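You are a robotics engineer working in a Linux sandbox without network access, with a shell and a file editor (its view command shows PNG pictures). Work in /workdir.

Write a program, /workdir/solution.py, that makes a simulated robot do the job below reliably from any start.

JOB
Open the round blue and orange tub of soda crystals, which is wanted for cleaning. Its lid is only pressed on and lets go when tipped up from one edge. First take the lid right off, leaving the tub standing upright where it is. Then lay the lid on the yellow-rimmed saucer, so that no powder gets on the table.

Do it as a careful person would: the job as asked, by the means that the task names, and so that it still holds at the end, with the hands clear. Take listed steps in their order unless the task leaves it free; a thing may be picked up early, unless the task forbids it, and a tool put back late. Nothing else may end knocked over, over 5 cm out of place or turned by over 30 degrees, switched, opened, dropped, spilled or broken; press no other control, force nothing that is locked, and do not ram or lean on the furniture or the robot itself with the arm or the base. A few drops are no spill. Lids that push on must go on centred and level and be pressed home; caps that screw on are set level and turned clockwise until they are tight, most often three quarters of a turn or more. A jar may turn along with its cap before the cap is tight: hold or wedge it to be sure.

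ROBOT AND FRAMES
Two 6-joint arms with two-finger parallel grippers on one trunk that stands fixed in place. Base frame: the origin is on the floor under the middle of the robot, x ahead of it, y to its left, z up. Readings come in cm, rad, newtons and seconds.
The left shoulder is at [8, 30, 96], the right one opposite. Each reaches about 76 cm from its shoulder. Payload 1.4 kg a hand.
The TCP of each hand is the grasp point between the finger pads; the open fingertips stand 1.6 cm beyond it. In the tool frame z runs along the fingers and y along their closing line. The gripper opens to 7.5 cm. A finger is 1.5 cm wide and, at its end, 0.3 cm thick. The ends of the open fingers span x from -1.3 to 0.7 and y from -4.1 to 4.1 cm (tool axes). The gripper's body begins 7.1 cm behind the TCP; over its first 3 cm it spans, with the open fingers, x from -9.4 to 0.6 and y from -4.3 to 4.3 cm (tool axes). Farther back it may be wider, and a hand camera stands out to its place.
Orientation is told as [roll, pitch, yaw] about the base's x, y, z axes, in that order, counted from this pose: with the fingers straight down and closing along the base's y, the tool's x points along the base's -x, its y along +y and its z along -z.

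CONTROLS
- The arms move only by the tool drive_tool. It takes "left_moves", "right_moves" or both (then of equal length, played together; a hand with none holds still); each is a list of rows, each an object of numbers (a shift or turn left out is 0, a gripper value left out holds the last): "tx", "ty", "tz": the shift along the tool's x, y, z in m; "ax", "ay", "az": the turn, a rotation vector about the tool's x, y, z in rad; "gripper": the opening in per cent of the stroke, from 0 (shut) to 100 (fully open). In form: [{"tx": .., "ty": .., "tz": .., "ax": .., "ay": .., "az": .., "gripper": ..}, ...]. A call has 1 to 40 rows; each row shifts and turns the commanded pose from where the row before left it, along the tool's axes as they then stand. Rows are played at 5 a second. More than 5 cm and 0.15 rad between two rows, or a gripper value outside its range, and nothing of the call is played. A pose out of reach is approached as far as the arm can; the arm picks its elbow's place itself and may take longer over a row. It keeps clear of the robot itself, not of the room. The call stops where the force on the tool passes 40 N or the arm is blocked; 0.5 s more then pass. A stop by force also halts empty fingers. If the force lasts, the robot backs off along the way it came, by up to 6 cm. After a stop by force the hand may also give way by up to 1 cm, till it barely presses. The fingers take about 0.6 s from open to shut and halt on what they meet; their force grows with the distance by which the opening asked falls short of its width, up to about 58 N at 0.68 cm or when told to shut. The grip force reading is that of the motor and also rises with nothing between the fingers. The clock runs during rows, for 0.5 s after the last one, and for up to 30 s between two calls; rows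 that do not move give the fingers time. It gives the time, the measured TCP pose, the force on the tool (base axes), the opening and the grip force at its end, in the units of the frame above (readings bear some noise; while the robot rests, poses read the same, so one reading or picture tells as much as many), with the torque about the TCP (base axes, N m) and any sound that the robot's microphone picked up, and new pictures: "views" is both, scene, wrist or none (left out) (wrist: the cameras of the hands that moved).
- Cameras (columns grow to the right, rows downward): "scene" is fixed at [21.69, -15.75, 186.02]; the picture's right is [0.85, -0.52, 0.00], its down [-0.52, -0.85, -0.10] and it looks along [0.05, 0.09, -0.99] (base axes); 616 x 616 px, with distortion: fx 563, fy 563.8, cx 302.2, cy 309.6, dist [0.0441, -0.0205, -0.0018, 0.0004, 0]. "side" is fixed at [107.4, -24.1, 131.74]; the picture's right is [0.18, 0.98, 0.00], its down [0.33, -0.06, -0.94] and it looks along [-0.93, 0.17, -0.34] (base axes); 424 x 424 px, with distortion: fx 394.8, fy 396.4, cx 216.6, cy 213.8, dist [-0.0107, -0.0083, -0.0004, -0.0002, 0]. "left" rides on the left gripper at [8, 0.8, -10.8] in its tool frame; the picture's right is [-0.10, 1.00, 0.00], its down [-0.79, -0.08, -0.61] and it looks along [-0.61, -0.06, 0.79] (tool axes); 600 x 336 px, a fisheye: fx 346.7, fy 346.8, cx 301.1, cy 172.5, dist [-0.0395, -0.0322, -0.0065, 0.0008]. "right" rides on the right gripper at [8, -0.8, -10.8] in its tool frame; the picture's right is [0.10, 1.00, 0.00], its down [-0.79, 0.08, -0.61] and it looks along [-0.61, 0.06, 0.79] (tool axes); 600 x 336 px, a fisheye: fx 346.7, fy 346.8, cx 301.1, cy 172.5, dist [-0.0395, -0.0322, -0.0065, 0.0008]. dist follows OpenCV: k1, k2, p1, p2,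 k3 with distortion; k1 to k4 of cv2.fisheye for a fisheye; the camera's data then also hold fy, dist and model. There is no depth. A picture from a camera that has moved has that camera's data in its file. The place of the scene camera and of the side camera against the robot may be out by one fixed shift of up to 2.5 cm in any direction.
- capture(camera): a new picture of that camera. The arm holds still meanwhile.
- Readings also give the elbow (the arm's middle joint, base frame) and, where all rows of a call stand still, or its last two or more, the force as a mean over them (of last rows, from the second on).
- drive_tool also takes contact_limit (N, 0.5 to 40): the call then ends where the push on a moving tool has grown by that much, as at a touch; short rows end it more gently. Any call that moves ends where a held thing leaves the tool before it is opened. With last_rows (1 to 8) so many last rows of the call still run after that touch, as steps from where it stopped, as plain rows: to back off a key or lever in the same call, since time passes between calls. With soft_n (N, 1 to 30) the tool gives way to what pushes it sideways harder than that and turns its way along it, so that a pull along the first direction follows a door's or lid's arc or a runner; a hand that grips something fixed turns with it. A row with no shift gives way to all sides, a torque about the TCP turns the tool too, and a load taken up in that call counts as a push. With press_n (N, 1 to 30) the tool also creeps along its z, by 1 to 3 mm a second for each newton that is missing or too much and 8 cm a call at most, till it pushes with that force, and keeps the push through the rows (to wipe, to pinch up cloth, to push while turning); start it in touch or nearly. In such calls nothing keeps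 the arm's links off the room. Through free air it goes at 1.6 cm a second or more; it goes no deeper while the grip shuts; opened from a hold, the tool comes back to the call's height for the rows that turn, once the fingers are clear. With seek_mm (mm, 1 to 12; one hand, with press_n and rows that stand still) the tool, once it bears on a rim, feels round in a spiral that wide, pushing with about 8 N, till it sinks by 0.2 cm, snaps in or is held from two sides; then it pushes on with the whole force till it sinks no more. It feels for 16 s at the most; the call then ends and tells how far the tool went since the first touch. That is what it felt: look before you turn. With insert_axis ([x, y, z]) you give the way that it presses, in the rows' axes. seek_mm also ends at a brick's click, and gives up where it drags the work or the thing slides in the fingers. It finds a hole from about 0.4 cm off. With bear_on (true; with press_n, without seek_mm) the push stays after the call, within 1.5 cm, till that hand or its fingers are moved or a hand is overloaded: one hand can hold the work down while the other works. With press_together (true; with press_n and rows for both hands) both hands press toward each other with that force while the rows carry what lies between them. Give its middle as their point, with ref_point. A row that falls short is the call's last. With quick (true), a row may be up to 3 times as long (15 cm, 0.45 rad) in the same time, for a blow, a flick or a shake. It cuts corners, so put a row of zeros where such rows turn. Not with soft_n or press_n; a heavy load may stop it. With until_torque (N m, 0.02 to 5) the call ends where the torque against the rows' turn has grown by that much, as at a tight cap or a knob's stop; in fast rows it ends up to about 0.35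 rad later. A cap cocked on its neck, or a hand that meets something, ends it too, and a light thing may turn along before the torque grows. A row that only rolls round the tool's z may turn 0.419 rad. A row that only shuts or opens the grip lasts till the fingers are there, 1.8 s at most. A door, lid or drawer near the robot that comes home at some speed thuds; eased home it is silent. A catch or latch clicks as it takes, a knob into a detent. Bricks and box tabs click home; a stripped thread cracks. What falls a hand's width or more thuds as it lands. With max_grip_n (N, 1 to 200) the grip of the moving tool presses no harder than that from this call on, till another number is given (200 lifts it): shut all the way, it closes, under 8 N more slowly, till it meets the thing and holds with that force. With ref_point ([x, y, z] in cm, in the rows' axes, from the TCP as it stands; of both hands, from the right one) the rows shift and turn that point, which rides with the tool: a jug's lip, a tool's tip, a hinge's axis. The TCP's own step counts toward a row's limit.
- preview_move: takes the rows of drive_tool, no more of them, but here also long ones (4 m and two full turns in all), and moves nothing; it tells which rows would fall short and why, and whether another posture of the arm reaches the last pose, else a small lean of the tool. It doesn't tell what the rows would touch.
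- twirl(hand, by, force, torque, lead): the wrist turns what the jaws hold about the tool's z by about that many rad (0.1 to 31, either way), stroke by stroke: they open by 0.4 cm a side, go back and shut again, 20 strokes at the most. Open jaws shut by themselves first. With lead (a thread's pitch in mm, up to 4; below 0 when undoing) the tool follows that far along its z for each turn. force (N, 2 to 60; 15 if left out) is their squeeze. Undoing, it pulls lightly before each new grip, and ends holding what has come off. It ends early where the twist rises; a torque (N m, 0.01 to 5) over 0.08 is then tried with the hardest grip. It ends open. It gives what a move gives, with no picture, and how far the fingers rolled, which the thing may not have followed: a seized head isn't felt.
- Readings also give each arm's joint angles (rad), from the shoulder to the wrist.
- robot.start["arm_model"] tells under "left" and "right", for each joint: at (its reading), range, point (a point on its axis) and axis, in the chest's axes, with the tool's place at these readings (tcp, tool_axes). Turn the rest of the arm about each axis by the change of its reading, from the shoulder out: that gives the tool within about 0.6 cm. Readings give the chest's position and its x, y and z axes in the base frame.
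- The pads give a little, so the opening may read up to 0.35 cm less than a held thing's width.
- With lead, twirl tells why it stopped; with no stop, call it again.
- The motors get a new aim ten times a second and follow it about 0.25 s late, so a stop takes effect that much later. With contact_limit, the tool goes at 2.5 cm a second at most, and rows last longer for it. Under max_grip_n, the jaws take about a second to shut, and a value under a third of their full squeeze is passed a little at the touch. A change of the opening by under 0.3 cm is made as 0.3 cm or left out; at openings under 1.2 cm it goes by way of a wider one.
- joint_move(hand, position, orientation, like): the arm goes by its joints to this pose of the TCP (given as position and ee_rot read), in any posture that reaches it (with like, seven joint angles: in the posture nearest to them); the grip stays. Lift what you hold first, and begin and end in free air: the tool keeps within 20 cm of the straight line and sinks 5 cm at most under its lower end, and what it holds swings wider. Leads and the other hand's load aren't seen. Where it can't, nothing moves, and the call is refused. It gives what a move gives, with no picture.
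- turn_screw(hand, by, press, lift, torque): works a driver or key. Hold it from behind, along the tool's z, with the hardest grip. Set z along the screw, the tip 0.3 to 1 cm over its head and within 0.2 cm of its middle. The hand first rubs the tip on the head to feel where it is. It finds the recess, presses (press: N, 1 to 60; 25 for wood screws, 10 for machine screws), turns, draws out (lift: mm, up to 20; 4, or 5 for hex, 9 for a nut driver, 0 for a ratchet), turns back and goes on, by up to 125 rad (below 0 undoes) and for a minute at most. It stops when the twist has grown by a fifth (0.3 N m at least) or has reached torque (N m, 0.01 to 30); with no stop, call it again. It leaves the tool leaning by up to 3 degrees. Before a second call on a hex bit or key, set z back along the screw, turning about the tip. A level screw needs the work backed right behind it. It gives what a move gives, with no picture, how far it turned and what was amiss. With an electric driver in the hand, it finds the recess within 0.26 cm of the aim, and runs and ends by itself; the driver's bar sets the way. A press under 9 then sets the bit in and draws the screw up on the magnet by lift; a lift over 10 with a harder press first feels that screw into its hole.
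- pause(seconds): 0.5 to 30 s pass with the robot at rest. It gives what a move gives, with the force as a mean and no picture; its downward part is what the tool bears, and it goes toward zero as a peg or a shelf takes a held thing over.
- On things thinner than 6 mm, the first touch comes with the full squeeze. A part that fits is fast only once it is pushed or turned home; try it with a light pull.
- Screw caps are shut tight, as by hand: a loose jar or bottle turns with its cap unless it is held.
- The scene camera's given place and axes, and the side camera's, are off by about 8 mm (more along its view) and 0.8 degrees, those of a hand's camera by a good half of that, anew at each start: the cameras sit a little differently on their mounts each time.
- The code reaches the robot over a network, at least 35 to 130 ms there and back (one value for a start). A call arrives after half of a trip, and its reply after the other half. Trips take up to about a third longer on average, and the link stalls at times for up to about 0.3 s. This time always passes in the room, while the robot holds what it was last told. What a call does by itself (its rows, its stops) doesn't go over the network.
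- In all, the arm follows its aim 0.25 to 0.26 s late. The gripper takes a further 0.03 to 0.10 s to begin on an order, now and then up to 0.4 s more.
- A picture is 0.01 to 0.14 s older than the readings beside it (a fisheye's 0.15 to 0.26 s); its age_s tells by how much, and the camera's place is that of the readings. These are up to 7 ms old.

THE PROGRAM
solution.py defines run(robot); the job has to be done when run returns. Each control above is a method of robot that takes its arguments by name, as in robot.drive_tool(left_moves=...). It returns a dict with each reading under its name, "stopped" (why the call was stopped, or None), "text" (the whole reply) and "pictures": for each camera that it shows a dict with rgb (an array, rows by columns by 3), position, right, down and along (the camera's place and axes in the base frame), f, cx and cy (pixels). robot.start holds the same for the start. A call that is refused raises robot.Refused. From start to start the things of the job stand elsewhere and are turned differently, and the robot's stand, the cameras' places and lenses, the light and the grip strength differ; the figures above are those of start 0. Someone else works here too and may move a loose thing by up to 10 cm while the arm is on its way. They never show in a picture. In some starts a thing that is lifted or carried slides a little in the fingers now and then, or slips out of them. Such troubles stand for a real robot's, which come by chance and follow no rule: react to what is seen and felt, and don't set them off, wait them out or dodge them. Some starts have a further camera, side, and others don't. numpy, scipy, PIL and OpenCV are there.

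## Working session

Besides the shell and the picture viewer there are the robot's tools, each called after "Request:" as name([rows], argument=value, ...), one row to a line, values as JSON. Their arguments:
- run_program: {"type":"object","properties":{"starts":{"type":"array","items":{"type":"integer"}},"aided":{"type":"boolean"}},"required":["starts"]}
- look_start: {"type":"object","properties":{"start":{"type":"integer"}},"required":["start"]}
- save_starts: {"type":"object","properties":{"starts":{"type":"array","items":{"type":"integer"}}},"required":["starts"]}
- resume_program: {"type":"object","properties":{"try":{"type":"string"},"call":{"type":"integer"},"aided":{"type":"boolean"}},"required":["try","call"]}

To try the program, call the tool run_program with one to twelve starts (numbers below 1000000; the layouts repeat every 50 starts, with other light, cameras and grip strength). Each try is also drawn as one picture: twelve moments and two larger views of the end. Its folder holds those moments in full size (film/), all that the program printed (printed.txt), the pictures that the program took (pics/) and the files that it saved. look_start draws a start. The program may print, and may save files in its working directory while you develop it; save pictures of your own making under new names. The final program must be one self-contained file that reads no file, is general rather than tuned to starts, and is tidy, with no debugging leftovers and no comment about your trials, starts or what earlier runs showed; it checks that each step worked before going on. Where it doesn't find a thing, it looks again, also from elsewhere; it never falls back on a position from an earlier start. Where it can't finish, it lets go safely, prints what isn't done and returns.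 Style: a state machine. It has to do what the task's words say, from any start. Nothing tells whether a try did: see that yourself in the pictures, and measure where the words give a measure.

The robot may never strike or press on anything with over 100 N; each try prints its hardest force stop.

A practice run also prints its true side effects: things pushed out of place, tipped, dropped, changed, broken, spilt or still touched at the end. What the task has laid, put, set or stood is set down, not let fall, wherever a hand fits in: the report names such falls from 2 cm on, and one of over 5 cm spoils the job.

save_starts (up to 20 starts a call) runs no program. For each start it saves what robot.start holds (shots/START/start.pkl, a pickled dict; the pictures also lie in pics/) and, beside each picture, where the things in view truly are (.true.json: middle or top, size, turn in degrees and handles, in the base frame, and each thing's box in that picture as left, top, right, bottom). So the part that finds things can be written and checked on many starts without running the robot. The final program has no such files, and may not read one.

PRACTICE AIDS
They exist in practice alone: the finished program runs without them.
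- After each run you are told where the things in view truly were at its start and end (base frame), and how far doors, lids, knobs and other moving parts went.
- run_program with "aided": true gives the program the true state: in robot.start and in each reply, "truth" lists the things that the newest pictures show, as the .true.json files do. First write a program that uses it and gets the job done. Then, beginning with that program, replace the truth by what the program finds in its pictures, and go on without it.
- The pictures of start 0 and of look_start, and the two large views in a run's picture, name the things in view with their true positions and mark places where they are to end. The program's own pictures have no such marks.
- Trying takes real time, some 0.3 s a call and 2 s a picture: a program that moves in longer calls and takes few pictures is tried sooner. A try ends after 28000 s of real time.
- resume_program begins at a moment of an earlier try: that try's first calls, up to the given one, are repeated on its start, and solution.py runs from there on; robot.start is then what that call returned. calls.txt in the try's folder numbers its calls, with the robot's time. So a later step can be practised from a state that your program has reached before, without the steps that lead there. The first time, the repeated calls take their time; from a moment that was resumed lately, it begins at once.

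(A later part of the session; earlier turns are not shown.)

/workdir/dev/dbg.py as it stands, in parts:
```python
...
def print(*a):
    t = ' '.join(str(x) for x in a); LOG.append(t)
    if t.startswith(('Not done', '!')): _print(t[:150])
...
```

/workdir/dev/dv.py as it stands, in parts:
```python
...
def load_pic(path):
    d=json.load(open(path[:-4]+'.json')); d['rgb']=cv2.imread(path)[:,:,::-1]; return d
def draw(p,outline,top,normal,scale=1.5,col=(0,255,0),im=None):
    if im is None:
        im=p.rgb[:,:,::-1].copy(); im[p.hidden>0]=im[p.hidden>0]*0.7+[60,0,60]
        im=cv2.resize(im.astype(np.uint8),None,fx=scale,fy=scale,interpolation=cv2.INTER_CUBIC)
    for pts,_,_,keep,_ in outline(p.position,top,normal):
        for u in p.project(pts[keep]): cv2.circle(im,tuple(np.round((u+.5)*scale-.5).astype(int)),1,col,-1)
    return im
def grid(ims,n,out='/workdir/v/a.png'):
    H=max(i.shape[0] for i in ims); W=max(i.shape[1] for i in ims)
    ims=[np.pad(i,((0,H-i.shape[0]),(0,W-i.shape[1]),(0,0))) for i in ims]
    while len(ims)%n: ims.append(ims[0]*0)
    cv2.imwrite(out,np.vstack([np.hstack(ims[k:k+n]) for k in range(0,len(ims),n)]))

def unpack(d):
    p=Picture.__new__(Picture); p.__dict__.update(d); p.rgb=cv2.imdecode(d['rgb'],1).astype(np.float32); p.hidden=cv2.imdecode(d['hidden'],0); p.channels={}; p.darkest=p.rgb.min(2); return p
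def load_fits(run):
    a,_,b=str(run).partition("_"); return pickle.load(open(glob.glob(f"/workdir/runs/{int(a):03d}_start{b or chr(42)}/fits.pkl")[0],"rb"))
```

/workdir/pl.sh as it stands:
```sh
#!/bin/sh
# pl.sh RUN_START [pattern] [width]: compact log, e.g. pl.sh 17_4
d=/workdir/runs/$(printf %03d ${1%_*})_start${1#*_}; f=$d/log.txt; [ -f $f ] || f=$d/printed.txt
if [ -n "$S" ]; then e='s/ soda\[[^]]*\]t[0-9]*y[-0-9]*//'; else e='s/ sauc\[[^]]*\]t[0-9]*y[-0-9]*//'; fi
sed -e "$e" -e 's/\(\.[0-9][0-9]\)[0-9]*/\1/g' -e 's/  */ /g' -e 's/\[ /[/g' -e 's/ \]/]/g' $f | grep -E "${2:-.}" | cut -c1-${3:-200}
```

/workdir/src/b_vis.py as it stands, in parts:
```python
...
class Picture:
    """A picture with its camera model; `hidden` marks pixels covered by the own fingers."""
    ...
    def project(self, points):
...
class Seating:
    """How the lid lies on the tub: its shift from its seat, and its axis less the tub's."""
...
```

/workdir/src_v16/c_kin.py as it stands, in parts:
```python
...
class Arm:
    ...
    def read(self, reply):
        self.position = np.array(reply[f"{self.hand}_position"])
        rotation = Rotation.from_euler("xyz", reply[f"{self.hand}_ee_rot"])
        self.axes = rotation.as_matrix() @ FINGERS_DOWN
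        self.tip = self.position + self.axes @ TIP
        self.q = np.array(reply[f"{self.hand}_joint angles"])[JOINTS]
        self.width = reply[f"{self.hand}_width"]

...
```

```bash
cd /workdir && S=1 ./pl.sh 65_3021 'cap|fit|locate|^[a-z!]|PLAN|discs' 170 | head -75; ./pl.sh 65_3021 . 230 | grep -B12 -A6 '^! clamp' | grep -vE 'fit|locate'
```

```text
soda[72.1,-10.9,94.0]t0y-17 lid[72.1,-10.9,99.2]t0y-17 sauc[54.4,-0.5,89.5]t0y-26
survey
 #4 cap scene lid[72.1,-10.9,99.2]t0y-17 sauc[54.4,-0.5,89.5]t0y-26
 discs [(array([54.5, -1.2]), 6.75, 1.08, 2), (array([76.5, -12.8]), 6.25, 0.94, 15)]
sight_tub
 PLAN [73.68 -12.12 99.8] [55.96 -1.24 90.6] left in -95 hd -59 dip -1 s0.98 off[0. 0. 0.] | right in 47 hd 47 dip 28 s0.00 off[0. 0. 0.] [np.float64(3.3), np.float64(0.6
 #6 cap left lid[72.1,-10.9,99.2]t0y-17 sauc[54.4,-0.5,89.5]t0y-26
 fit tub [72.35 -11.18 98.96] d[0.23 -0.7 -0.4] n[-0.53 -1.15] 328 0.92
 locate [72.26 -11.39 99.13]
 #7 cap right lid[72.1,-10.9,99.2]t0y-17 sauc[54.4,-0.5,89.5]t0y-26
 fit tub [72.81 -10.12 101.49] d[0.11 0.07 0.04] n[-3.05 -2.1] 185 0.57
 fit tub [78.43 -7.48 99.64] d[-1.41 -0.56 1.29] n[-7.8 -2.04] 127 0.39
 fit tub [72.82 -10.12 101.48] d[-1.54 -1.42 1.08] n[-3.06 -2.1] 185 0.57
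 fit tub [72.81 -10.13 101.49] d[2.27 0.86 -0.77] n[-3.05 -2.1] 185 0.57
 locate None
! sight_tub: the tub and its lid are not where they were
recover
survey
 #13 cap scene lid[72.1,-10.9,99.2]t0y-17 sauc[54.4,-0.5,89.5]t0y-26
 discs [(array([54.5, -1.2]), 6.75, 1.11, 2), (array([76.5, -12.8]), 6.25, 0.98, 17)]
sight_tub
 PLAN [73.68 -12.12 99.8] [55.96 -1.24 90.6] left in -95 hd -65 dip -2 s0.98 off[-1.42 0.73 -0.67] | right in 47 hd 47 dip 28 s0.00 off[0. 0. 0.] [np.float64(0.9), np.flo
 #15 cap left lid[72.1,-10.9,99.2]t0y-17 sauc[54.4,-0.5,89.5]t0y-26
 fit tub [72.28 -11.18 98.89] d[-0.07 -0.4 -0.16] n[-0.63 -0.81] 319 0.89
 locate [72.15 -11.35 99.04]
 #16 cap right lid[72.1,-10.9,99.2]t0y-17 sauc[54.4,-0.5,89.5]t0y-26
 fit tub [72.82 -10.14 101.51] d[0.18 0.16 -0.03] n[-3.16 -1.91] 202 0.64
 fit tub [77.73 -7.35 99.7] d[-1.73 -0.84 1.44] n[-7.32 -2.22] 137 0.42
 fit tub [72.83 -10.14 101.5] d[-1.39 -1.12 1.49] n[-3.17 -1.91] 202 0.64
 fit tub [72.82 -10.15 101.51] d[2.05 1.43 -0.81] n[-3.16 -1.9] 201 0.63
 locate None
! sight_tub: the tub and its lid are not where they were
recover
survey
 #22 cap scene lid[72.1,-10.9,99.2]t0y-17 sauc[54.4,-0.5,89.5]t0y-26
 discs [(array([54.5, -1.2]), 6.75, 1.11, 2), (array([76.5, -12.8]), 6.25, 0.98, 16)]
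sight_tub
 PLAN [73.68 -12.12 99.8] [55.96 -1.24 90.6] left in -95 hd -65 dip -2 s0.98 off[-1.53 0.77 -0.76] | right in 47 hd 47 dip 28 s0.00 off[0. 0. 0.] [np.float64(0.8), np.flo
 #24 cap left lid[72.1,-10.9,99.2]t0y-17 sauc[54.4,-0.5,89.5]t0y-26
 fit tub [72.27 -11.2 98.75] d[0.01 -0.41 -0.29] n[-0.58 -1.07] 322 0.90
 locate [72.14 -11.46 98.99]
 #25 cap right lid[72.1,-10.9,99.2]t0y-17 sauc[54.4,-0.5,89.5]t0y-26
 fit tub [72.94 -10.08 101.53] d[0.27 0.21 -0.01] n[-3.18 -1.71] 191 0.60
 fit tub [72.95 -10.08 101.53] d[-1.44 -1.05 1.16] n[-3.18 -1.72] 192 0.60
 fit tub [72.94 -10.08 101.53] d[2.14 1.48 -0.82] n[-3.18 -1.71] 190 0.59
 fit tub [78.26 -7. 99.51] d[-1.35 -0.46 0.96] n[-7.59 -2.01] 145 0.43
 locate None
! sight_tub: the tub and its lid are not where they were
recover
survey
 #31 cap scene lid[72.1,-10.9,99.2]t0y-17 sauc[54.4,-0.5,89.5]t0y-26
 discs [(array([54.5, -1.2]), 6.75, 1.11, 2), (array([76.5, -12.8]), 6.25, 0.99, 17)]
sight_tub
 PLAN [73.68 -12.12 99.8] [55.96 -1.24 90.6] left in -95 hd -65 dip -2 s0.98 off[-1.54 0.66 -0.82] | right in 47 hd 47 dip 28 s0.00 off[0. 0. 0.] [np.float64(0.8), np.flo
 #33 cap left lid[72.1,-10.9,99.2]t0y-17 sauc[54.4,-0.5,89.5]t0y-26
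 fit tub [72.27 -11.19 98.97] d[0.06 -0.3 0.02] n[-0.57 -0.95] 326 0.92
 locate [72.18 -11.35 99.12]
 #34 cap right lid[72.1,-10.9,99.2]t0y-17 sauc[54.4,-0.5,89.5]t0y-26
 fit tub [72.82 -10.12 101.47] d[0.1 0.07 0.02] n[-2.92 -1.9] 224 0.70
 fit tub [78.3 -7.56 99.64] d[-1.54 -0.62 1.36] n[-7.33 -1.61] 142 0.44
 fit tub [72.82 -10.12 101.48] d[2.07 1.2 -0.74] n[-2.92 -1.9] 224 0.70
 fit tub [72.82 -10.12 101.47] d[-1.59 -1.06 1.52] n[-2.93 -1.9] 224 0.70
 locate [72.53 -10.31 100.7]
 PLAN [73.68 -12.12 99.8] [55.96 -1.24 90.6] left in -95 hd -65 dip -2 s0.98 off[-1.5 0.77 -0.68] | right in 55 hd 55 dip 28 s0.00 off[-1.15 1.81 0.9] [np.float64(0.8), n
 #36 cap left lid[72.1,-10.9,99.2]t0y-17 sauc[54.4,-0.5,89.5]t0y-26
 fit tub [72.35 -11.08 98.95] d[0.09 -0.27 -0.16] n[-0.59 -0.97] 320 0.90
 locate [72.25 -11.25 99.1]
 #37 cap right lid[72.1,-10.9,99.2]t0y-17 sauc[54.4,-0.5,89.5]t0y-26
 fit tub [72.84 -10.5 101.57] d[0.12 0.19 0.09] n[-3.1 -1.94] 204 0.64
 fit tub [77.29 -8.16 100.13] d[-1.42 -0.79 1.3] n[-7.44 -1.73] 127 0.40
 fit tub [73. -10.32 101.5] d[-4.35 -4.87 2.26] n[-3.25 -2.2] 182 0.57
 fit tub [77.27 -8.18 100.14] d[0.05 0.62 -0.39] n[-7.41 -1.78] 126 0.39
 locate [72.56 -10.68 100.79]
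clamp
 #39 cap left lid[72.1,-10.9,99.2]t0y-17 sauc[54.4,-0.5,89.5]t0y-26
 #65 t129 | r [67.91 -15.66 96.28] e[-0.08 -0.51 -0.13] w7.49 F[-10 -1 -3] m0.10 soda[70.7,-10.2,94.0]t0y-16 lid[70.7,-10.2,99.2]t0y-16
 #66 t130 | r [67.87 -14.99 97.78] e[-0.04 -0.19 -0.68] w7.49 F[15 -2 2] m0.08 soda[70.7,-10.2,94.0]t0y-16 lid[70.7,-10.2,99.2]t0y-16
 #67 t131 | r [68.05 -15.52 96.71] e[-0.17 0.18 -0.35] w7.49 F[7 0 1] m0.10 soda[70.7,-10.2,94.0]t0y-16 lid[70.7,-10.2,99.2]t0y-16
 #68 t132 | r [68.07 -15.26 97.81] e[0.11 -0.3 -0.17] w7.49 F[4 0 0] m0.08 soda[70.7,-10.2,94.0]t0y-16 lid[70.7,-10.2,99.2]t0y-16
 #69 t133 | l [70.32 -4.13 97.34] e[-0.12 0.29 0.77] w0.36 F[-5 1 2] m0.58 | r [68.42 -14.59 97.45] e[-0.03 -0.24 0.48] w7.49 F[-10 -1 -2] m0.04 soda[70.7,-10.2,94.0]t0y-16 lid[70.7,-10.2,99.2]t0y-16
 #70 t134 | l [70.41 -4.16 97.03] e[-0.07 0.25 0.42] w0.36 F[-6 3 2] m0.59 soda[70.7,-10.2,94.0]t0y-16 lid[70.7,-10.2,99.2]t0y-16
 #71 t136 | l [70.64 -4.76 96.89] e[0.02 0.53 0.58] w0.36 F[-7 3 1] m0.60 | r [68.54 -13.85 97.02] e[-0.12 -0.33 0.62] w7.49 F[-12 -1 -2] m0.02 soda[70.8,-10.2,94.0]t0y-17 lid[70.8,-10.2,99.2]t0y-17
 #72 t136 | l [70.53 -4.9 96.93] e[0.9 2.02 0.55] w0.36 F[-1 3 1] m0.60 | r [69.06 -13.66 98.43] e[1.26 -1.99 2.52] w7.49 F[-3 -3 0] m-0.01 soda[70.8,-10.3,94.0]t0y-17 lid[70.8,-10.3,99.2]t0y-17
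 #73 STOP stopped in row 1 (right hand): the force on the tool passed its limit at 40 N (the readings are from after the stop); the commanded pose is now the measured one []
 #73 t138 | l [70.69 -4.82 96.97] e[-0.01 -0. 0.05] w0.36 F[4 -1 0] m0.61 | r [66.64 -13.37 91.47] e[0.02 0.01 0.] w7.49 F[8 0 -1] m-0.00 soda[70.8,-10.3,94.0]t0y-18 lid[70.8,-10.3,99.2]t0y-18
! clamp: stopped in row 1 (right hand): the force on the tool passed 
recover
 #74 t139 | l [70.74 -4.74 96.96] e[0.04 0.08 0.04] w0.36 F[0 0 0] m0.60 soda[70.8,-10.3,94.0]t0y-18 lid[70.8,-10.3,99.2]t0y-18
 #75 t140 | r [66.85 -13.5 91.71] e[0.23 -0.12 0.23] w7.49 F[8 0 1] m-0.00 soda[70.8,-10.3,94.0]t0y-18 lid[70.8,-10.3,99.2]t0y-18
 #76 t143 | r [67. -13.93 97.7] e[0.23 -0.35 -0.17] w7.49 F[10 -1 1] m0.29 soda[70.8,-10.3,94.0]t0y-18 lid[70.8,-10.3,99.2]t0y-18
 #77 t145 | l [70.05 -2.51 96.49] e[0.05 -0.21 -1.14] w0.36 F[6 -2 -2] m0.56 | r [67.62 -15.84 98.62] e[-0.03 0.25 1.54] w7.49 F[-9 1 -2] m0.16 soda[70.8,-10.3,94.0]t0y-18 lid[70.8,-10.3,99.2]t0y-18
survey
```

```bash
cd /workdir && S=1 ./pl.sh 65_2202 . 150 | sed -n '/^carry/,$p' | grep -E 'cap|fit|locate|^[a-z!]|PLAN|discs|marks|stray' | head -90
```

```text
carry
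 #93 cap left lid[58.6,-0.9,102.6]t1y-23 sauc[58.6,-0.1,89.5]t0y140
 fit saucer [59.09 -0.44 91.82] d[-0.07 0.17 -0.03] n[-6.95 0.4] 59 1.00
 locate [57.55 -0.35 91.58]
 #95 cap left lid[58.6,-1.1,98.8]t1y-23 sauc[58.6,-0.1,89.5]t0y140
 fit saucer [58.53 -0.78 91.83] d[-0.1 -0.37 0.02] n[-6.8 0.31] 67 1.00
 locate [57.48 -0.74 91.61]
line_up
 #99 cap scene lid[58.1,-1.3,94.8]t15y-22 sauc[58.6,-0.1,89.5]t0y140
 marks [57.62 -0.71 92.75] 0.21
 stray None true [-0.5 -1.2 5.3]
! line_up: the saucer does not show under the lid
recover
bring_back
 #101 cap scene lid[64.9,-20.7,106.4]t5y-26 sauc[58.6,-0.1,89.5]t0y140
 discs [(array([64.8, -23.8]), 6.5, 1.17, 66)]
 #102 cap side lid[64.9,-20.7,106.4]t5y-26 sauc[58.6,-0.1,89.5]t0y140
 discs [(array([64.2, 6.8]), 6.38, 1.29, 16)]
carry
 #105 cap left lid[52.6,-9.1,102.5]t3y-23 sauc[58.6,-0.1,89.5]t0y140
 fit saucer [54.04 -4.85 97.91] d[2.08 1.02 0.12] n[-3.9 14.2] 16 0.29
 fit saucer [61.29 -9.88 97.09] d[0.63 -0.66 -0.27] n[-10.01 -0.55] 24 0.27
 fit saucer [62.83 -8.28 96.12] d[-1.31 0.91 0.33] n[-5.87 3.18] 26 0.29
 fit saucer [62.67 -7.13 96.] d[2.64 -1.7 -0.33] n[-5.18 8.04] 20 0.25
 locate None
! carry: the saucer is not where it was
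recover
bring_back
 #107 cap scene lid[65.0,-20.7,105.7]t5y-25 sauc[58.6,-0.1,89.5]t0y140
 discs [(array([64.8, -23.5]), 6.38, 1.2, 64)]
 #108 cap side lid[65.0,-20.7,105.8]t5y-25 sauc[58.6,-0.1,89.5]t0y140
 discs [(array([64.2, 6.8]), 6.38, 1.26, 16)]
carry
 #111 cap left lid[52.6,-9.4,102.3]t3y-23 sauc[58.6,-0.1,89.5]t0y140
 fit saucer [54.22 -4.5 97.64] d[2.31 1.4 -0.15] n[-8.07 11.52] 13 0.24
 fit saucer [56.54 -6.98 98.2] d[-1.93 0.72 0.5] n[-4.59 -0.06] 18 0.25
 fit saucer [65.36 -8.31 95.48] d[2.11 0.07 -0.83] n[-8.42 1.81] 32 0.36
 fit saucer [52.43 -6.55 100.01] d[-1.37 0.86 0.53] n[-7.73 1.23] 19 0.37
 locate None
! carry: the saucer is not where it was
recover
bring_back
put_back
recover
survey
 #128 cap scene lid[64.7,-20.4,99.5]t9y-24 sauc[58.6,-0.1,89.5]t0y140
 discs [(array([64.5, -21.2]), 6.12, 1.25, 77), (array([58.8, 0.8]), 6.62, 0.81, 6)]
sight_lid
 PLAN [64.51 -20.8 96.55] [58.25 0.33 87.35] left in -30 hd -30 dip 2 s-1.00 off[-0.54 -0.43 5.35] [-2.21 1.47 0.38]
 #130 cap left lid[64.7,-20.4,99.5]t9y-24 sauc[58.6,-0.1,89.5]t0y140
 fit tub [64.65 -20.61 103.01] d[-0.12 0.23 0.24] n[-4.14 2.23] 258 0.97
 locate [63.81 -20.16 101.98]
 PLAN [64.51 -20.8 96.55] [58.25 0.33 87.35] left in -30 hd -30 dip 2 s-1.00 off[-0.7 0.64 5.43] [-2.21 1.47 0.38]
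 #132 cap left lid[64.7,-20.4,99.5]t9y-24 sauc[58.6,-0.1,89.5]t0y140
 fit tub [64.84 -20.42 103.3] d[-0.61 -0.16 0.15] n[-4.6 2.39] 263 0.95
 locate [64.06 -20.01 102.14]
pinch
 #134 cap left lid[64.7,-20.4,99.5]t9y-24 sauc[58.6,-0.1,89.5]t0y140
 fit tub [64.21 -20.43 103.] d[0.28 -0.49 0.13] n[-5.39 2.17] 64 0.91
 locate [64.37 -20.49 102.14]
lift
carry
 #142 cap left lid[58.6,0.4,102.7]t2y-43 sauc[58.6,-0.1,89.5]t0y140
 fit saucer [59.13 -0.46 91.75] d[0.01 -0.02 -0.08] n[-6.95 0.38] 56 1.00
 locate [57.57 -0.37 91.54]
 #144 cap left lid[58.2,-0.2,98.8]t2y-43 sauc[58.6,-0.1,89.5]t0y140
 fit saucer [58.51 -0.76 91.86] d[-0.15 -0.32 0.08] n[-6.8 0.27] 67 1.00
 locate [57.46 -0.71 91.64]
line_up
 #148 cap scene lid[57.9,-0.3,94.6]t16y-41 sauc[58.6,-0.1,89.5]t0y140
 marks [57.39 0.38 92.75] 0.27
 stray None true [-0.7 -0.2 5.1]
lay
release
check
 #156 cap scene lid[57.2,0.2,90.8]t7y-39 sauc[58.8,-0.3,89.5]t0y140
 marks [67.51 -21.6 96.55] 0.12
 marks [56.39 0.78 87.95] 0.46
 marks [58.39 0.18 87.35] 0.19
 stray None true [-1.6 0.5 1.3]
 #157 cap side lid[57.2,0.2,90.8]t7y-39 sauc[58.8,-0.3,89.5]t0y140
 marks [64.51 -19.6 96.55] 0.05
 marks [50.99 -7.82 87.95] 0.17
 stray None true [-1.6 0.5 1.3]
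 #161 cap scene lid[57.2,0.2,90.8]t7y-39 sauc[58.8,-0.3,89.5]t0y140
 marks [67.71 -21.6 96.55] 0.12
 marks [56.39 0.78 87.95] 0.46
 marks [58.19 0.38 87.35] 0.2
 stray None true [-1.6 0.5 1.3]
 #162 cap side lid[57.2,0.2,90.8]t7y-39 sauc[58.8,-0.3,89.5]t0y140
```

```bash
cd /workdir && ls runs/065_start2202/pics | grep -E 'scene|side' | grep png | tr '\n' ' '; python3 - <<'E'
exec(open('/workdir/dev/dv.py').read())
fs=sorted(glob.glob('/workdir/runs/065_start2202/pics/*scene.png')); ss=sorted(glob.glob('/workdir/runs/065_start2202/pics/*side.png'))
ims=[]
for f in fs[3:5]+fs[-2:-1]:
    p=Picture(load_pic(f)); c=p.project([60,-8,92]).astype(int); im=cv2.imread(f)[max(c[1]-130,0):c[1]+130,max(c[0]-130,0):c[0]+130]; ims.append(cv2.resize(im,(520,520),interpolation=cv2.INTER_CUBIC))
ims.append(cv2.resize(cv2.imread(ss[1]),(520,520)))
print(json.load(open(ss[1][:-4]+'.json')))
F=load_fits('65_3021'); f=[f for f in F if f['n']==7][0]; p=unpack(f['pic'])
grid(ims,4,'/tmp/a.png'); a=cv2.imread('/tmp/a.png')
b=np.hstack([draw(p,Seating().outline,*f['fit'][:2],scale=1.7),cv2.resize(p.rgb[:,:,::-1].astype(np.uint8),None,fx=1.7,fy=1.7,interpolation=cv2.INTER_CUBIC)])
grid([a,b],1)
E
```

```text
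000_scene.png 000_side.png 005_scene.png 081_scene.png 120_scene.png 122_scene.png 123_side.png 129_scene.png 130_side.png 153_scene.png 175_scene.png 184_scene.png 185_side.png 189_scene.png 190_side.png {'position': [107.68, 59.26, 122.7], 'right': [-0.7365, 0.6764, 0.0], 'down': [0.1504, 0.1638, -0.975], 'along': [-0.6595, -0.7181, -0.2224], 'f': 418.6, 'cx': 216.6, 'cy': 213.8, 'fy': 420.3, 'dist': [-0.0107, -0.0083, -0.0004, -0.0002, 0], 'model': 'radial', 'age_s': 0.035}
```

View /workdir/v/a.png

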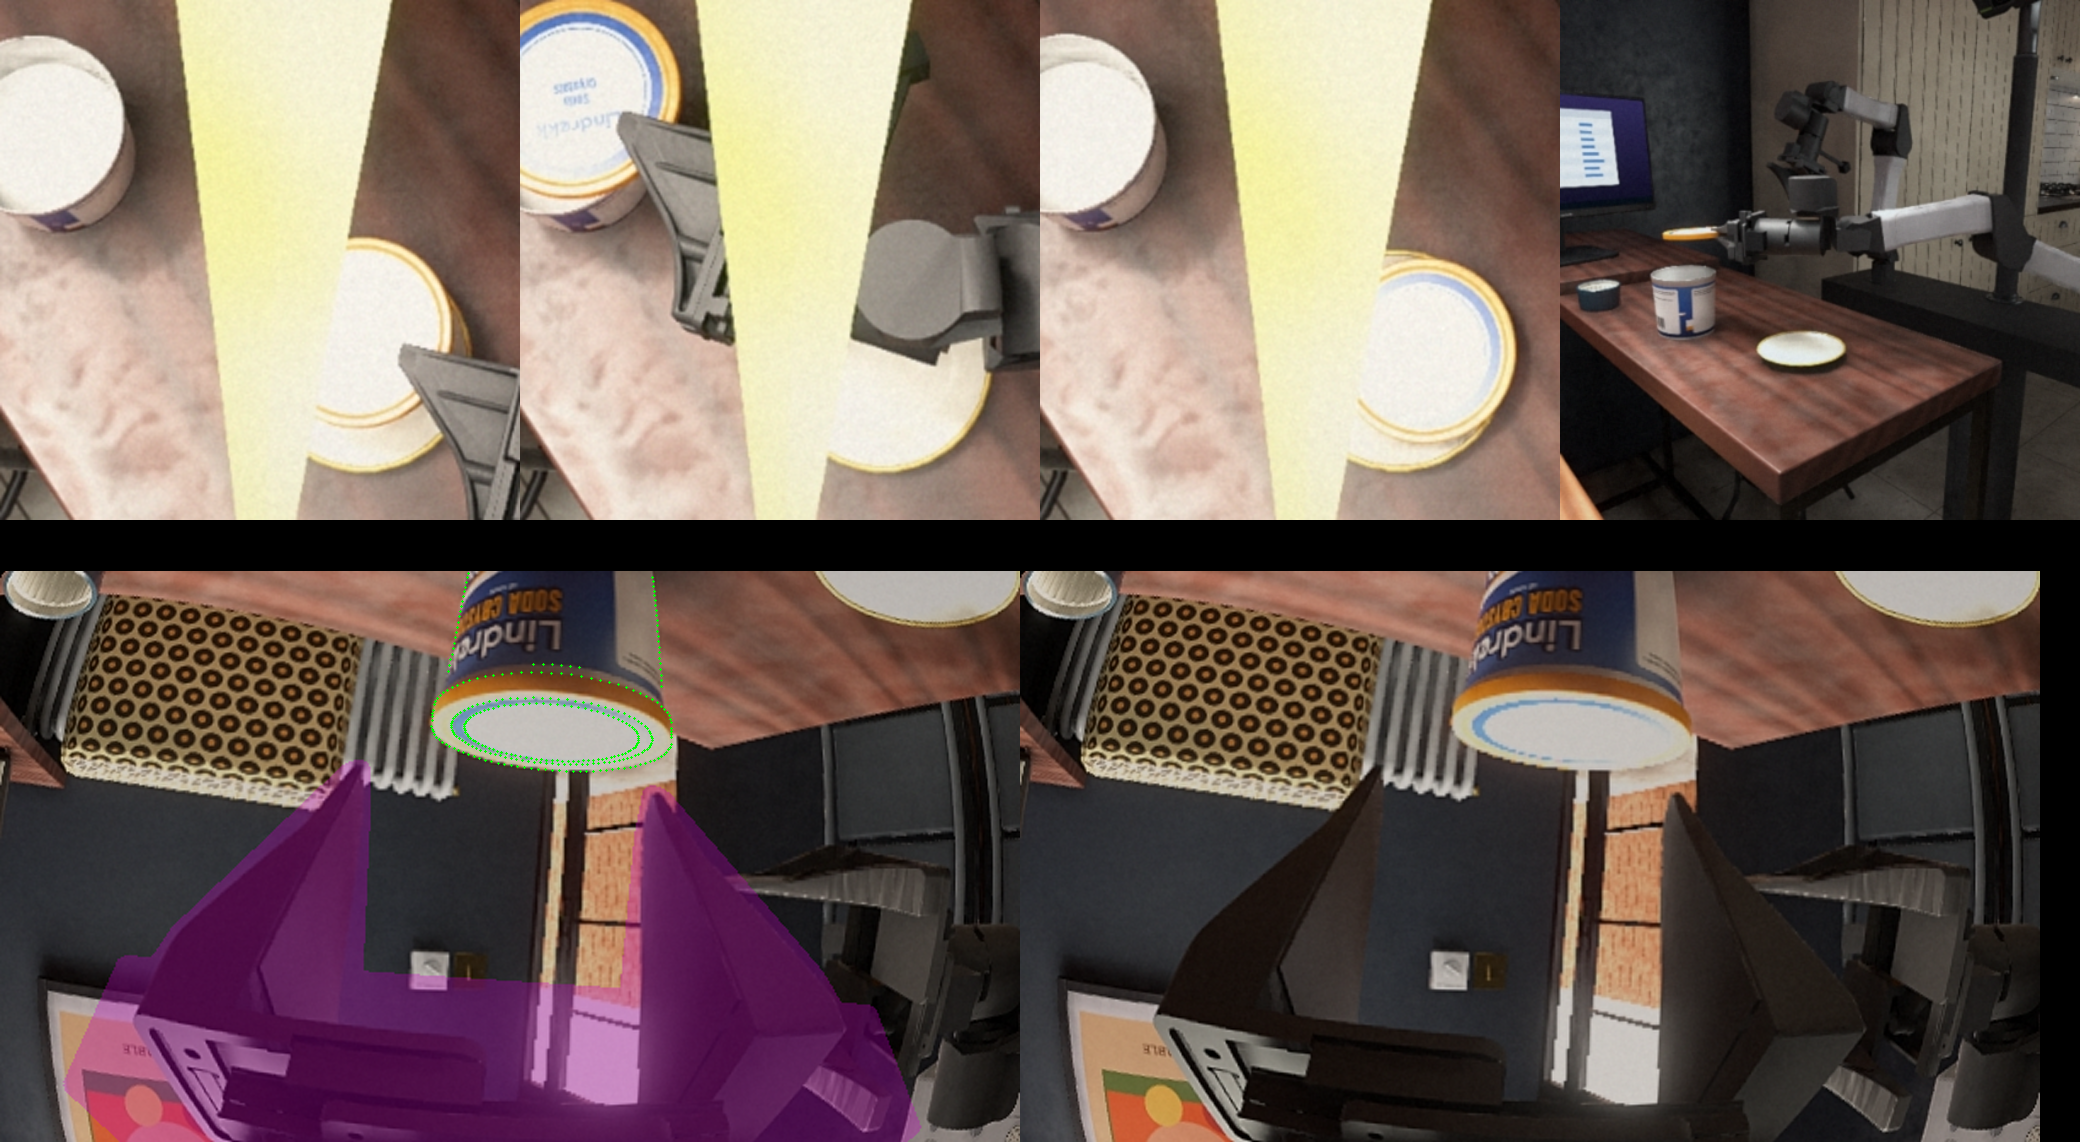

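```bash
cd /workdir && ./pl.sh 65_3021 . 250 | sed -n '/^clamp/,/^! clamp/p' | grep -vE 'fit' | sed -e 's/ lid\[.*//' ; ./pl.sh 65_3021 'PLAN|SQU' 250
```

```text
clamp
 #39 cap left soda[72.1,-10.9,94.0]t0y-17
 locate [72.17 -11.39 99.51]
 #40 t94 | l [73.19 -4.02 96.55] e[-0.21 0.18 0.46] w0.39 F[-7 3 0] m0.29 soda[72.1,-10.9,94.0]t0y-17
 #41 t94 | l [73.31 -3.79 96.67] e[-0.18 -0.06 -0.88] w0.39 F[1 0 0] m0.29 soda[72.1,-10.9,94.0]t0y-17
 #42 t96 | l [73.22 -4.06 96.88] e[-0.06 0.17 -0.24] w0.39 F[-4 2 -1] m0.27 soda[72.1,-10.9,94.0]t0y-17
 #43 cap right soda[72.1,-10.9,94.0]t0y-17
 locate [72.15 -10.77 101.05]
 #44 t97 | r [68.68 -15.79 97.38] e[-0.11 -0.33 0.56] w7.49 F[-6 0 -1] m0.31 soda[72.1,-10.9,94.0]t0y-17
 #45 t98 | l [73.26 -4.94 97.75] e[-0.05 0.12 0.9] w0.39 F[-9 2 1] m0.23 | r [69.19 -14.67 97.28] e[-0.08 -0.01 0.64] w7.49 F[-7 -1 -1] m0.23 soda[72.1,-10.9,94.0]t0y-17
 #46 t99 | l [73.37 -4.69 97.18] e[0.04 -0.11 1.28] w0.39 F[-1 1 1] m0.23 | r [69.24 -14.99 97.5] e[0.01 0.09 0.16] w7.49 F[-8 0 -2] m0.20 soda[72.1,-10.9,94.0]t0y-17
 #47 t100 | l [73.45 -5.37 97.] e[0.26 0.58 0.53] w0.39 F[-7 5 1] m0.19 | r [69.72 -14.3 97.46] e[-0.04 -0.26 0.51] w7.49 F[-10 -1 -3] m0.14 soda[72.1,-10.9,94.0]t0y-18
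ease
 #48 t102 | l [73.41 -5.59 97.03] e[1.49 2.37 0.53] w0.39 F[-5 5 2] m0.19 | r [69.78 -13.95 97.35] e[0.74 -1.72 0.91] w7.49 F[-4 -3 2] m0.12 soda[72.2,-11.0,94.0]t0y-18
 #49 t102 | l [73.46 -5.76 97.] e[2.9 4.17 0.47] w0.39 F[-15 12 3] m0.17 | r [69.8 -13.77 97.17] e[1.53 -3.31 1.2] w7.49 F[3 -5 2] m0.12 soda[72.3,-11.0,94.0]t0y-19
 SQUEEZE 6.0 [(array([-1., -6., -0.]), 0.63), (array([1., 6., -2.]), 0.46)]
 #50 t105 | l [71.08 -4.9 96.59] e[2.63 3.56 0.05] w0.39 F[10 2 0] m0.53 | r [68.11 -12.88 96.12] e[2.1 -3.61 0.18] w7.49 F[8 -6 2] m0.44 soda[70.8,-10.2,94.0]t0y-15
 #51 t106 | l [71.2 -4.37 96.34] e[0.2 0.22 -0.15] w0.39 F[10 -4 -3] m0.52 | r [68.02 -13.26 96.28] e[0.42 -0.52 -0.62] w7.49 F[14 1 2] m0.45 soda[70.7,-10.2,94.0]t0y-16
 #52 t108 | l [71.21 -4.26 96.32] e[-0.02 0.04 -1.63] w0.39 F[5 -3 -3] m0.51 | r [67.95 -13.57 97.34] e[-0.02 -0.23 -0.35] w7.49 F[-7 0 -2] m0.40 soda[70.7,-10.2,94.0]t0y-16
 #53 t109 | l [71.17 -4.49 96.82] e[-0.02 0.1 -2.22] w0.39 F[4 -1 -3] m0.51 soda[70.7,-10.2,94.0]t0y-16
 #54 t111 | l [71.96 -1.72 97.43] e[0.07 -0.21 -0.98] w0.39 F[4 -1 -2] m0.47 | r [66.38 -15.84 97.38] e[-0.04 0.06 -0.78] w7.49 F[8 0 1] m0.50 soda[70.7,-10.2,94.0]t0y-16
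sight_tub
 PLAN [73.68 -12.12 99.8] [55.96 -1.24 90.6] left in -80 hd -60 dip -4 s0.98 off[-2.99 1.66 -0.3] | right in 62 hd 62 dip 28 s0.00 off[-3.01 2.27 1.25] [np.float64(0.1), np.float64(5.4)]
 #55 t114 | l [67.35 -0.24 108.01] e[0.17 0.15 -0.98] w7.49 F[6 -1 0] m0.55 | r [61.25 -18.06 107.97] e[0.12 -0.46 0.4] w7.49 F[7 0 6] m0.31 soda[70.7,-10.2,94.0]t0y-16
 #56 cap left soda[70.7,-10.2,94.0]t0y-16
 locate [70.93 -10.6 99.14]
 #57 cap right soda[70.7,-10.2,94.0]t0y-16
 locate [70.99 -9.64 100.71]
 PLAN [73.68 -12.12 99.8] [55.96 -1.24 90.6] left in -80 hd -60 dip -4 s0.98 off[-2.75 1.52 -0.67] | right in 62 hd 62 dip 28 s0.00 off[-2.69 2.48 0.9] [np.float64(0.1), np.float64(5.4)]
 #58 t120 | l [67.41 -0.23 108.3] e[-0.02 0.29 -0.32] w0.36 F[-3 2 0] m0.55 | r [61.91 -18.16 107.52] e[-0.19 -0.01 0.31] w7.49 F[-10 0 -4] m0.19 soda[70.7,-10.2,94.0]t0y-16
 #59 cap left soda[70.7,-10.2,94.0]t0y-16
 locate [70.9 -10.58 99.09]
 #60 cap right soda[70.7,-10.2,94.0]t0y-16
 locate [71.08 -9.99 100.68]
 #61 t126 | l [69.99 -2.46 96.94] e[-0.07 0.18 0.3] w0.36 F[-5 2 0] m0.56 | r [67.67 -15.97 96.73] e[-0.2 0.11 0.4] w7.49 F[-9 1 -2] m0.15 soda[70.7,-10.2,94.0]t0y-16
clamp
 #62 cap left soda[70.7,-10.2,94.0]t0y-16
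 locate [70.93 -10.73 99.44]
 #63 t127 | l [70.11 -3.38 96.9] e[-0.16 0.13 0.47] w0.36 F[-5 1 1] m0.58 soda[70.7,-10.2,94.0]t0y-16
 #64 cap right soda[70.7,-10.2,94.0]t0y-16
 locate [70.85 -10.05 100.98]
 #65 t129 | r [67.91 -15.66 96.28] e[-0.08 -0.51 -0.13] w7.49 F[-10 -1 -3] m0.10 soda[70.7,-10.2,94.0]t0y-16
 #66 t130 | r [67.87 -14.99 97.78] e[-0.04 -0.19 -0.68] w7.49 F[15 -2 2] m0.08 soda[70.7,-10.2,94.0]t0y-16
 #67 t131 | r [68.05 -15.52 96.71] e[-0.17 0.18 -0.35] w7.49 F[7 0 1] m0.10 soda[70.7,-10.2,94.0]t0y-16
 #68 t132 | r [68.07 -15.26 97.81] e[0.11 -0.3 -0.17] w7.49 F[4 0 0] m0.08 soda[70.7,-10.2,94.0]t0y-16
 #69 t133 | l [70.32 -4.13 97.34] e[-0.12 0.29 0.77] w0.36 F[-5 1 2] m0.58 | r [68.42 -14.59 97.45] e[-0.03 -0.24 0.48] w7.49 F[-10 -1 -2] m0.04 soda[70.7,-10.2,94.0]t0y-16
 #70 t134 | l [70.41 -4.16 97.03] e[-0.07 0.25 0.42] w0.36 F[-6 3 2] m0.59 soda[70.7,-10.2,94.0]t0y-16
 #71 t136 | l [70.64 -4.76 96.89] e[0.02 0.53 0.58] w0.36 F[-7 3 1] m0.60 | r [68.54 -13.85 97.02] e[-0.12 -0.33 0.62] w7.49 F[-12 -1 -2] m0.02 soda[70.8,-10.2,94.0]t0y-17
 #72 t136 | l [70.53 -4.9 96.93] e[0.9 2.02 0.55] w0.36 F[-1 3 1] m0.60 | r [69.06 -13.66 98.43] e[1.26 -1.99 2.52] w7.49 F[-3 -3 0] m-0.01 soda[70.8,-10.3,94.0]t0y-17
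 #73 STOP stopped in row 1 (right hand): the force on the tool passed its limit at 40 N (the readings are from after the stop); the commanded pose is now the measured one []
 #73 t138 | l [70.69 -4.82 96.97] e[-0.01 -0. 0.05] w0.36 F[4 -1 0] m0.61 | r [66.64 -13.37 91.47] e[0.02 0.01 0.] w7.49 F[8 0 -1] m-0.00 soda[70.8,-10.3,94.0]t0y-18
! clamp: stopped in row 1 (right hand): the force on the tool passed 
clamp
 #89 cap left soda[70.8,-10.3,94.0]t0y-18
 locate [70.93 -10.74 99.47]
 #90 t173 | l [72.1 -3.44 97.04] e[0.03 0.07 -1.13] w0.34 F[-2 0 -2] m0.48 soda[70.8,-10.3,94.0]t0y-18
 #91 cap right soda[70.8,-10.3,94.0]t0y-18
 locate [70.99 -9.66 101.04]
 #92 t174 | r [66.84 -14.12 97.29] e[-0.06 -0.19 0.57] w7.49 F[-10 -1 -3] m0.45 soda[70.8,-10.3,94.0]t0y-18
 #93 cap right soda[70.8,-10.3,94.0]t0y-18
 locate [70.99 -9.68 100.99]
 #94 t177 | l [71.99 -4.37 97.16] e[-0.05 0.05 0.72] w0.34 F[-6 2 2] m0.45 | r [67.35 -13.38 96.65] e[-0.12 -0.17 0.44] w7.49 F[-8 -1 -1] m0.36 soda[70.8,-10.3,94.0]t0y-18
 #95 t178 | r [67.35 -13.53 96.62] e[-0.16 -0.02 0.51] w7.49 F[-9 0 -2] m0.35 soda[70.8,-10.3,94.0]t0y-18
 #96 t179 | r [67.34 -13.41 96.69] e[-0.14 -0.21 0.46] w7.49 F[-8 -2 -2] m0.34 soda[70.8,-10.3,94.0]t0y-18
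 #97 t180 | r [67.36 -13.51 96.97] e[-0.12 -0.08 0.38] w7.49 F[-1 0 0] m0.33 soda[70.8,-10.3,94.0]t0y-18
 #98 t181 | l [72.12 -4.71 97.14] e[0.13 0.56 0.54] w0.34 F[-6 4 1] m0.43 | r [67.96 -13.05 97.13] e[-0.23 -0.54 0.51] w7.49 F[-10 -3 -2] m0.23 soda[70.9,-10.3,94.0]t0y-18
 #99 t182 | l [72.03 -4.88 97.11] e[1.28 2.35 0.48] w0.34 F[-10 7 2] m0.43 | r [67.94 -12.79 96.33] e[0.47 -2.11 0.16] w7.49 F[8 -3 4] m0.22 soda[70.9,-10.3,94.0]t0y-19
 #100 t183 | l [72.1 -5.03 97.07] e[2.66 4.1 0.41] w0.34 F[-16 12 3] m0.42 | r [67.67 -12.54 95.61] e[0.97 -3.65 -0.13] w7.49 F[-6 -5 1] m0.23 soda[71.0,-10.3,94.0]t0y-19
 #101 t184 | l [72.25 -5.25 97.15] e[4.18 5.73 0.47] w0.34 F[-7 12 1] m0.39 | r [67.59 -12.36 95.71] e[1.14 -5.5 -1.93] w7.49 F[5 -8 0] m0.23 soda[71.2,-10.3,94.0]t0y-21
 #102 t185 | l [72.25 -5.29 97.2] e[4.53 6.16 0.5] w0.31 F[6 7 0] m0.39 | r [67.56 -12.29 95.79] e[1.28 -5.89 -1.93] w7.49 F[3 -9 0] m0.22 soda[71.2,-10.3,94.0]t0y-21
 SQUEEZE 9.75 [(array([-5., -7., 0.]), 0.9), (array([1., 10., 2.]), 0.6)]
pry
 #103 t186 | l [72.2 -5.24 97.58] e[4.46 6.21 -3.16] w0.86 F[10 5 -3] m0.40 soda[71.1,-10.3,94.0]t0y-20
 #104 cap left soda[71.1,-10.3,94.0]t0y-20
 #105 t187 | l [72.14 -5.26 98.33] e[4.4 6.18 -2.43] w2.73 F[9 6 -4] m0.41 soda[71.1,-10.4,94.1]t2y-19
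 #106 cap left soda[71.1,-10.4,94.1]t2y-19
 lid_gap 1.03
 #107 t189 | l [71.92 -5.41 97.22] e[4.2 6.04 0.52] w0.47 F[-6 13 2] m0.43 soda[71.1,-10.4,94.1]t2y-18
 POPPED True 9.75
unclamp
 #108 t191 | l [72.26 -4.82 96.85] e[0.25 0.44 0.26] w0.49 F[2 0 0] m0.43 | r [68.06 -13.03 95.66] e[-0.14 -0.48 -0.92] w7.49 F[7 0 2] m0.22 soda[71.2,-10.4,94.0]t0y-19
 #109 t192 | r [68.14 -13.28 96.15] e[0.03 -0.14 -1.6] w7.49 F[1 1 -2] m0.24 soda[71.2,-10.4,94.0]t0y-19
 #110 t194 | r [68.12 -13.11 97.11] e[0.03 -0.45 -1.61] w7.49 F[-2 0 -3] m0.25 soda[71.2,-10.4,94.0]t0y-19
 #111 t195 | l [72.1 -1.75 96.4] e[-0.02 0.06 -1.21] w0.49 F[8 -2 -3] m0.47 | r [65.83 -15.18 97.] e[-0.15 -0.01 -0.99] w7.49 F[8 2 1] m0.59 soda[71.2,-10.4,94.0]t0y-19
survey
 #112 t201 | l [34.02 30.18 107.13] e[0.2 0.09 0.11] w0.49 F[2 0 2] m0.19 | r [34.29 -30.18 107.06] e[0.48 -0.07 0.05] w7.49 F[3 1 2] m0.19 soda[71.2,-10.4,94.0]t0y-19
 #115 cap scene soda[71.2,-10.4,94.0]t0y-19
 discs [(array([60.8, 4.]), 6.75, 1.18, 3), (array([75.8, -12.2]), 6.25, 0.98, 21)]
sight_lid
 PLAN [72.97 -11.65 99.8] [62.53 4.28 90.6] right in -23 hd -23 dip 2 s1.00 off[-1.97 1.97 1.19] [0. 0. 0.]
 #116 t209 | r [60.23 -2.86 112.79] e[-0.05 -0.22 0.4] w7.49 F[-1 0 2] m0.26 soda[71.2,-10.4,94.0]t0y-19
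 #117 cap right soda[71.2,-10.4,94.0]t0y-19
 locate [70.86 -10.89 101.31]
 PLAN [72.97 -11.65 99.8] [62.53 4.28 90.6] right in -23 hd -23 dip 2 s1.00 off[-2.11 0.76 1.51] [0. 0. 0.]
 #118 t212 | r [60.22 -3.53 111.97] e[0.07 0.32 -0.72] w2.96 F[4 4 -1] m0.27 soda[71.2,-10.4,94.0]t0y-19
 #119 cap right soda[71.2,-10.4,94.0]t0y-19
 locate [70.93 -11.21 101.27]
 #120 t216 | r [63.4 -8.16 100.77] e[-0.1 0.06 0.71] w2.96 F[1 0 2] m0.37 soda[71.2,-10.4,94.0]t0y-19
pinch
 #121 cap right soda[71.2,-10.4,94.0]t0y-19
 seating [0. 0. 0.13] [0. 0. 0.]
 #122 cap right soda[71.2,-10.4,94.0]t0y-19
 locate [70.78 -11.01 101.39]
 #123 t218 | r [63.9 -8.51 100.82] e[-0.38 -0.22 0.15] w2.96 F[-5 -1 1] m0.38 soda[71.2,-10.4,94.0]t0y-19
 #124 t219 | r [64.88 -8.55 100.85] e[-0.34 -0.09 0.48] w2.96 F[-4 -2 0] m0.39 soda[71.2,-10.4,94.0]t0y-19
 #125 t220 | r [65.63 -8.61 100.89] e[-0.59 0.35 0.37] w2.96 F[-6 -2 -1] m0.41 soda[71.4,-10.4,94.0]t0y-20
 #126 t222 | r [65.77 -8.53 100.85] e[-0.45 0.43 0.33] w0.86 F[-5 -2 1] m0.41 soda[71.6,-10.4,94.0]t0y-20
free
 #127 cap right soda[71.6,-10.4,94.0]t0y-20
 #128 t225 | r [65.72 -8.43 101.87] e[-0.03 -0.06 -1.36] w0.86 F[1 0 -2] m0.40 soda[71.7,-10.4,94.0]t0y-21
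 #129 t226 | r [65.67 -8.51 102.48] e[0.1 -0.01 -1.17] w0.86 F[2 0 -2] m0.40 soda[71.7,-10.4,94.0]t0y-21
 #130 cap right soda[71.7,-10.4,94.0]t0y-21
 lid_gap 1.59
draw
 #131 t227 | r [65.84 -8.6 104.19] e[-0.01 0.03 -1.17] w0.86 F[-1 0 -2] m0.40 soda[71.7,-10.4,94.0]t0y-21
 #132 t229 | r [63.23 -7.59 104.12] e[0.31 -0.09 -1.] w0.86 F[5 2 -1] m0.37 soda[71.7,-10.4,94.0]t0y-21
 #133 t232 | r [63.04 -7.34 101.3] e[0.05 -0. 0.73] w0.86 F[1 0 1] m0.36 soda[71.7,-10.4,94.0]t0y-21
 #134 t233 | r [62.96 -7.34 101.33] e[-0.02 0.01 0.74] w2.96 F[0 0 1] m0.35 soda[71.7,-10.4,94.0]t0y-21
 #135 cap right soda[71.7,-10.4,94.0]t0y-21
 body_shift -0.1
regrip
 #136 t234 | r [62.96 -7.48 100.51] e[-0.06 0. 0.63] w2.96 F[0 -1 2] m0.36 soda[71.7,-10.4,94.0]t0y-21
 #137 t236 | r [65.69 -8.57 100.47] e[-0.25 -0.07 0.42] w2.96 F[-5 -1 1] m0.40 soda[71.7,-10.4,94.0]t0y-21
 #138 t238 | r [65.88 -8.47 101.76] e[-0.06 0.02 1.66] w0.73 F[-2 -1 2] m0.41 soda[71.8,-10.4,94.0]t0y-21
lift
 #139 t241 | r [65.93 -8.48 106.95] e[0.24 0.13 -1.56] w0.73 F[0 0 -3] m0.40 soda[71.8,-10.4,94.0]t0y-21
carry
 #140 t244 | r [58.91 4.09 107.61] e[0.45 -0.14 -0.74] w0.73 F[4 3 -3] m0.48 soda[71.8,-10.4,94.0]t0y-21
 #141 t245 | r [58.2 4.31 104.12] e[0.02 -0.2 0.66] w0.73 F[0 0 3] m0.48 soda[71.8,-10.4,94.0]t0y-21
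 #142 cap right soda[71.8,-10.4,94.0]t0y-21
 locate [59.6 5.14 92.09]
 #143 t247 | r [57.68 4.62 100.92] e[0.08 0.04 0.67] w0.73 F[0 0 2] m0.44 soda[71.8,-10.4,94.0]t0y-21
 #144 cap right soda[71.8,-10.4,94.0]t0y-21
 locate [59.6 5.13 92.19]
 #145 t248 | r [57.74 4.33 98.46] e[0.01 0.11 0.5] w0.73 F[0 1 2] m0.36 soda[71.8,-10.4,94.0]t0y-21
line_up
 #146 t249 | r [57.66 4.47 97.3] e[-0.19 0.02 -1.11] w0.73 F[0 -1 -5] m0.42 soda[71.8,-10.4,94.0]t0y-21
 #147 cap scene soda[71.8,-10.4,94.0]t0y-21
 marks [62.19 3.89 96.] 0.72
 marks [62.59 4.49 90.6] 0.34
 stray [-0.4 -0.6 0.] true [0.2 -0.4 4.7]
 #148 t251 | r [58.64 5.29 97.46] e[-0.03 -0.17 0.24] w0.73 F[-2 -2 0] m0.42 soda[71.8,-10.4,94.0]t0y-21
 #149 cap scene soda[71.8,-10.4,94.0]t0y-21
 marks [63.39 4.69 96.] 0.72
 marks [62.39 4.29 90.6] 0.32
 stray [1. 0.4 0.] true [1.3 0.3 5.1]
lay
 #150 t254 | r [58.68 5.22 95.25] e[0.13 0.14 1.41] w0.73 F[-1 -1 4] m0.42 soda[71.8,-10.4,94.0]t0y-21
release
 #151 t256 | r [58.7 5.24 95.42] e[0.15 0.16 1.58] w3.51 F[-1 0 1] m0.42 soda[71.8,-10.4,94.0]t0y-21
 #152 t258 | r [58.65 5.31 93.45] e[-0.13 0.1 -1.23] w3.51 F[2 1 -2] m0.34 soda[71.8,-10.4,94.0]t0y-21
 #153 t260 | r [54.58 3.79 94.87] e[0.01 -0.03 -0.69] w3.51 F[4 2 0] m0.32 soda[71.8,-10.4,94.0]t0y-21
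check
 #154 t265 | l [33.95 30.03 107.06] e[0.13 -0.06 0.04] w0.49 F[1 0 1] m0.19 | r [34.09 -30.01 107.11] e[0.29 0.12 0.1] w3.51 F[2 2 2] m0.18 soda[71.8,-10.4,94.0]t0y-21
 #157 cap scene soda[71.8,-10.4,94.0]t0y-21
 marks [70.17 -11.25 99.8] 0.12
 marks [64.19 4.49 91.2] 0.59
 marks [62.39 4.29 90.6] 0.5
 stray [1.8 0.2 0.] true [1.6 0.2 1.3]
finish
 #158 t268 | l [33.95 30.03 107.06] e[0.13 -0.06 0.04] w0.49 F[-1 0 1] m0.19 | r [33.96 -30.12 106.97] e[0.16 0.01 -0.03] w3.51 F[2 1 3] m0.18 soda[71.8,-10.4,94.0]t0y-21
! E Q10+ lid off 1.6 z90.8 t9 n160
 PLAN [73.68 -12.12 99.8] [55.96 -1.24 90.6] left in -95 hd -59 dip -1 s0.98 off[0. 0. 0.] | right in 47 hd 47 dip 28 s0.00 off[0. 0. 0.] [np.float64(3.3), np.float64(0.6)]
 PLAN [73.68 -12.12 99.8] [55.96 -1.24 90.6] left in -95 hd -65 dip -2 s0.98 off[-1.42 0.73 -0.67] | right in 47 hd 47 dip 28 s0.00 off[0. 0. 0.] [np.float64(0.9), np.float64(0.6)]
 PLAN [73.68 -12.12 99.8] [55.96 -1.24 90.6] left in -95 hd -65 dip -2 s0.98 off[-1.53 0.77 -0.76] | right in 47 hd 47 dip 28 s0.00 off[0. 0. 0.] [np.float64(0.8), np.float64(0.6)]
 PLAN [73.68 -12.12 99.8] [55.96 -1.24 90.6] left in -95 hd -65 dip -2 s0.98 off[-1.54 0.66 -0.82] | right in 47 hd 47 dip 28 s0.00 off[0. 0. 0.] [np.float64(0.8), np.float64(0.6)]
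 PLAN [73.68 -12.12 99.8] [55.96 -1.24 90.6] left in -95 hd -65 dip -2 s0.98 off[-1.5 0.77 -0.68] | right in 55 hd 55 dip 28 s0.00 off[-1.15 1.81 0.9] [np.float64(0.8), np.float64(0.7)]
 SQUEEZE 6.0 [(array([-1., -6., -0.]), 0.63), (array([1., 6., -2.]), 0.46)]
 PLAN [73.68 -12.12 99.8] [55.96 -1.24 90.6] left in -80 hd -60 dip -4 s0.98 off[-2.99 1.66 -0.3] | right in 62 hd 62 dip 28 s0.00 off[-3.01 2.27 1.25] [np.float64(0.1), np.float64(5.4)]
 PLAN [73.68 -12.12 99.8] [55.96 -1.24 90.6] left in -80 hd -60 dip -4 s0.98 off[-2.75 1.52 -0.67] | right in 62 hd 62 dip 28 s0.00 off[-2.69 2.48 0.9] [np.float64(0.1), np.float64(5.4)]
 PLAN [72.5 -11.41 99.8] [62.53 4.28 90.6] left in -95 hd -65 dip -2 s0.98 off[-1.57 0.68 -0.37] | right in 47 hd 47 dip 36 s0.00 off[-1.65 1.36 1.17] [np.float64(0.9), np.float64(0.2)]
 PLAN [72.5 -11.41 99.8] [62.53 4.28 90.6] left in -95 hd -65 dip -2 s0.98 off[-1.6 0.64 -0.77] | right in 47 hd 47 dip 36 s0.00 off[-1.43 1.57 0.79] [np.float64(0.9), np.float64(0.2)]
 SQUEEZE 9.75 [(array([-5., -7., 0.]), 0.9), (array([1., 10., 2.]), 0.6)]
 PLAN [72.97 -11.65 99.8] [62.53 4.28 90.6] right in -23 hd -23 dip 2 s1.00 off[-1.97 1.97 1.19] [0. 0. 0.]
 PLAN [72.97 -11.65 99.8] [62.53 4.28 90.6] right in -23 hd -23 dip 2 s1.00 off[-2.11 0.76 1.51] [0. 0. 0.]
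```

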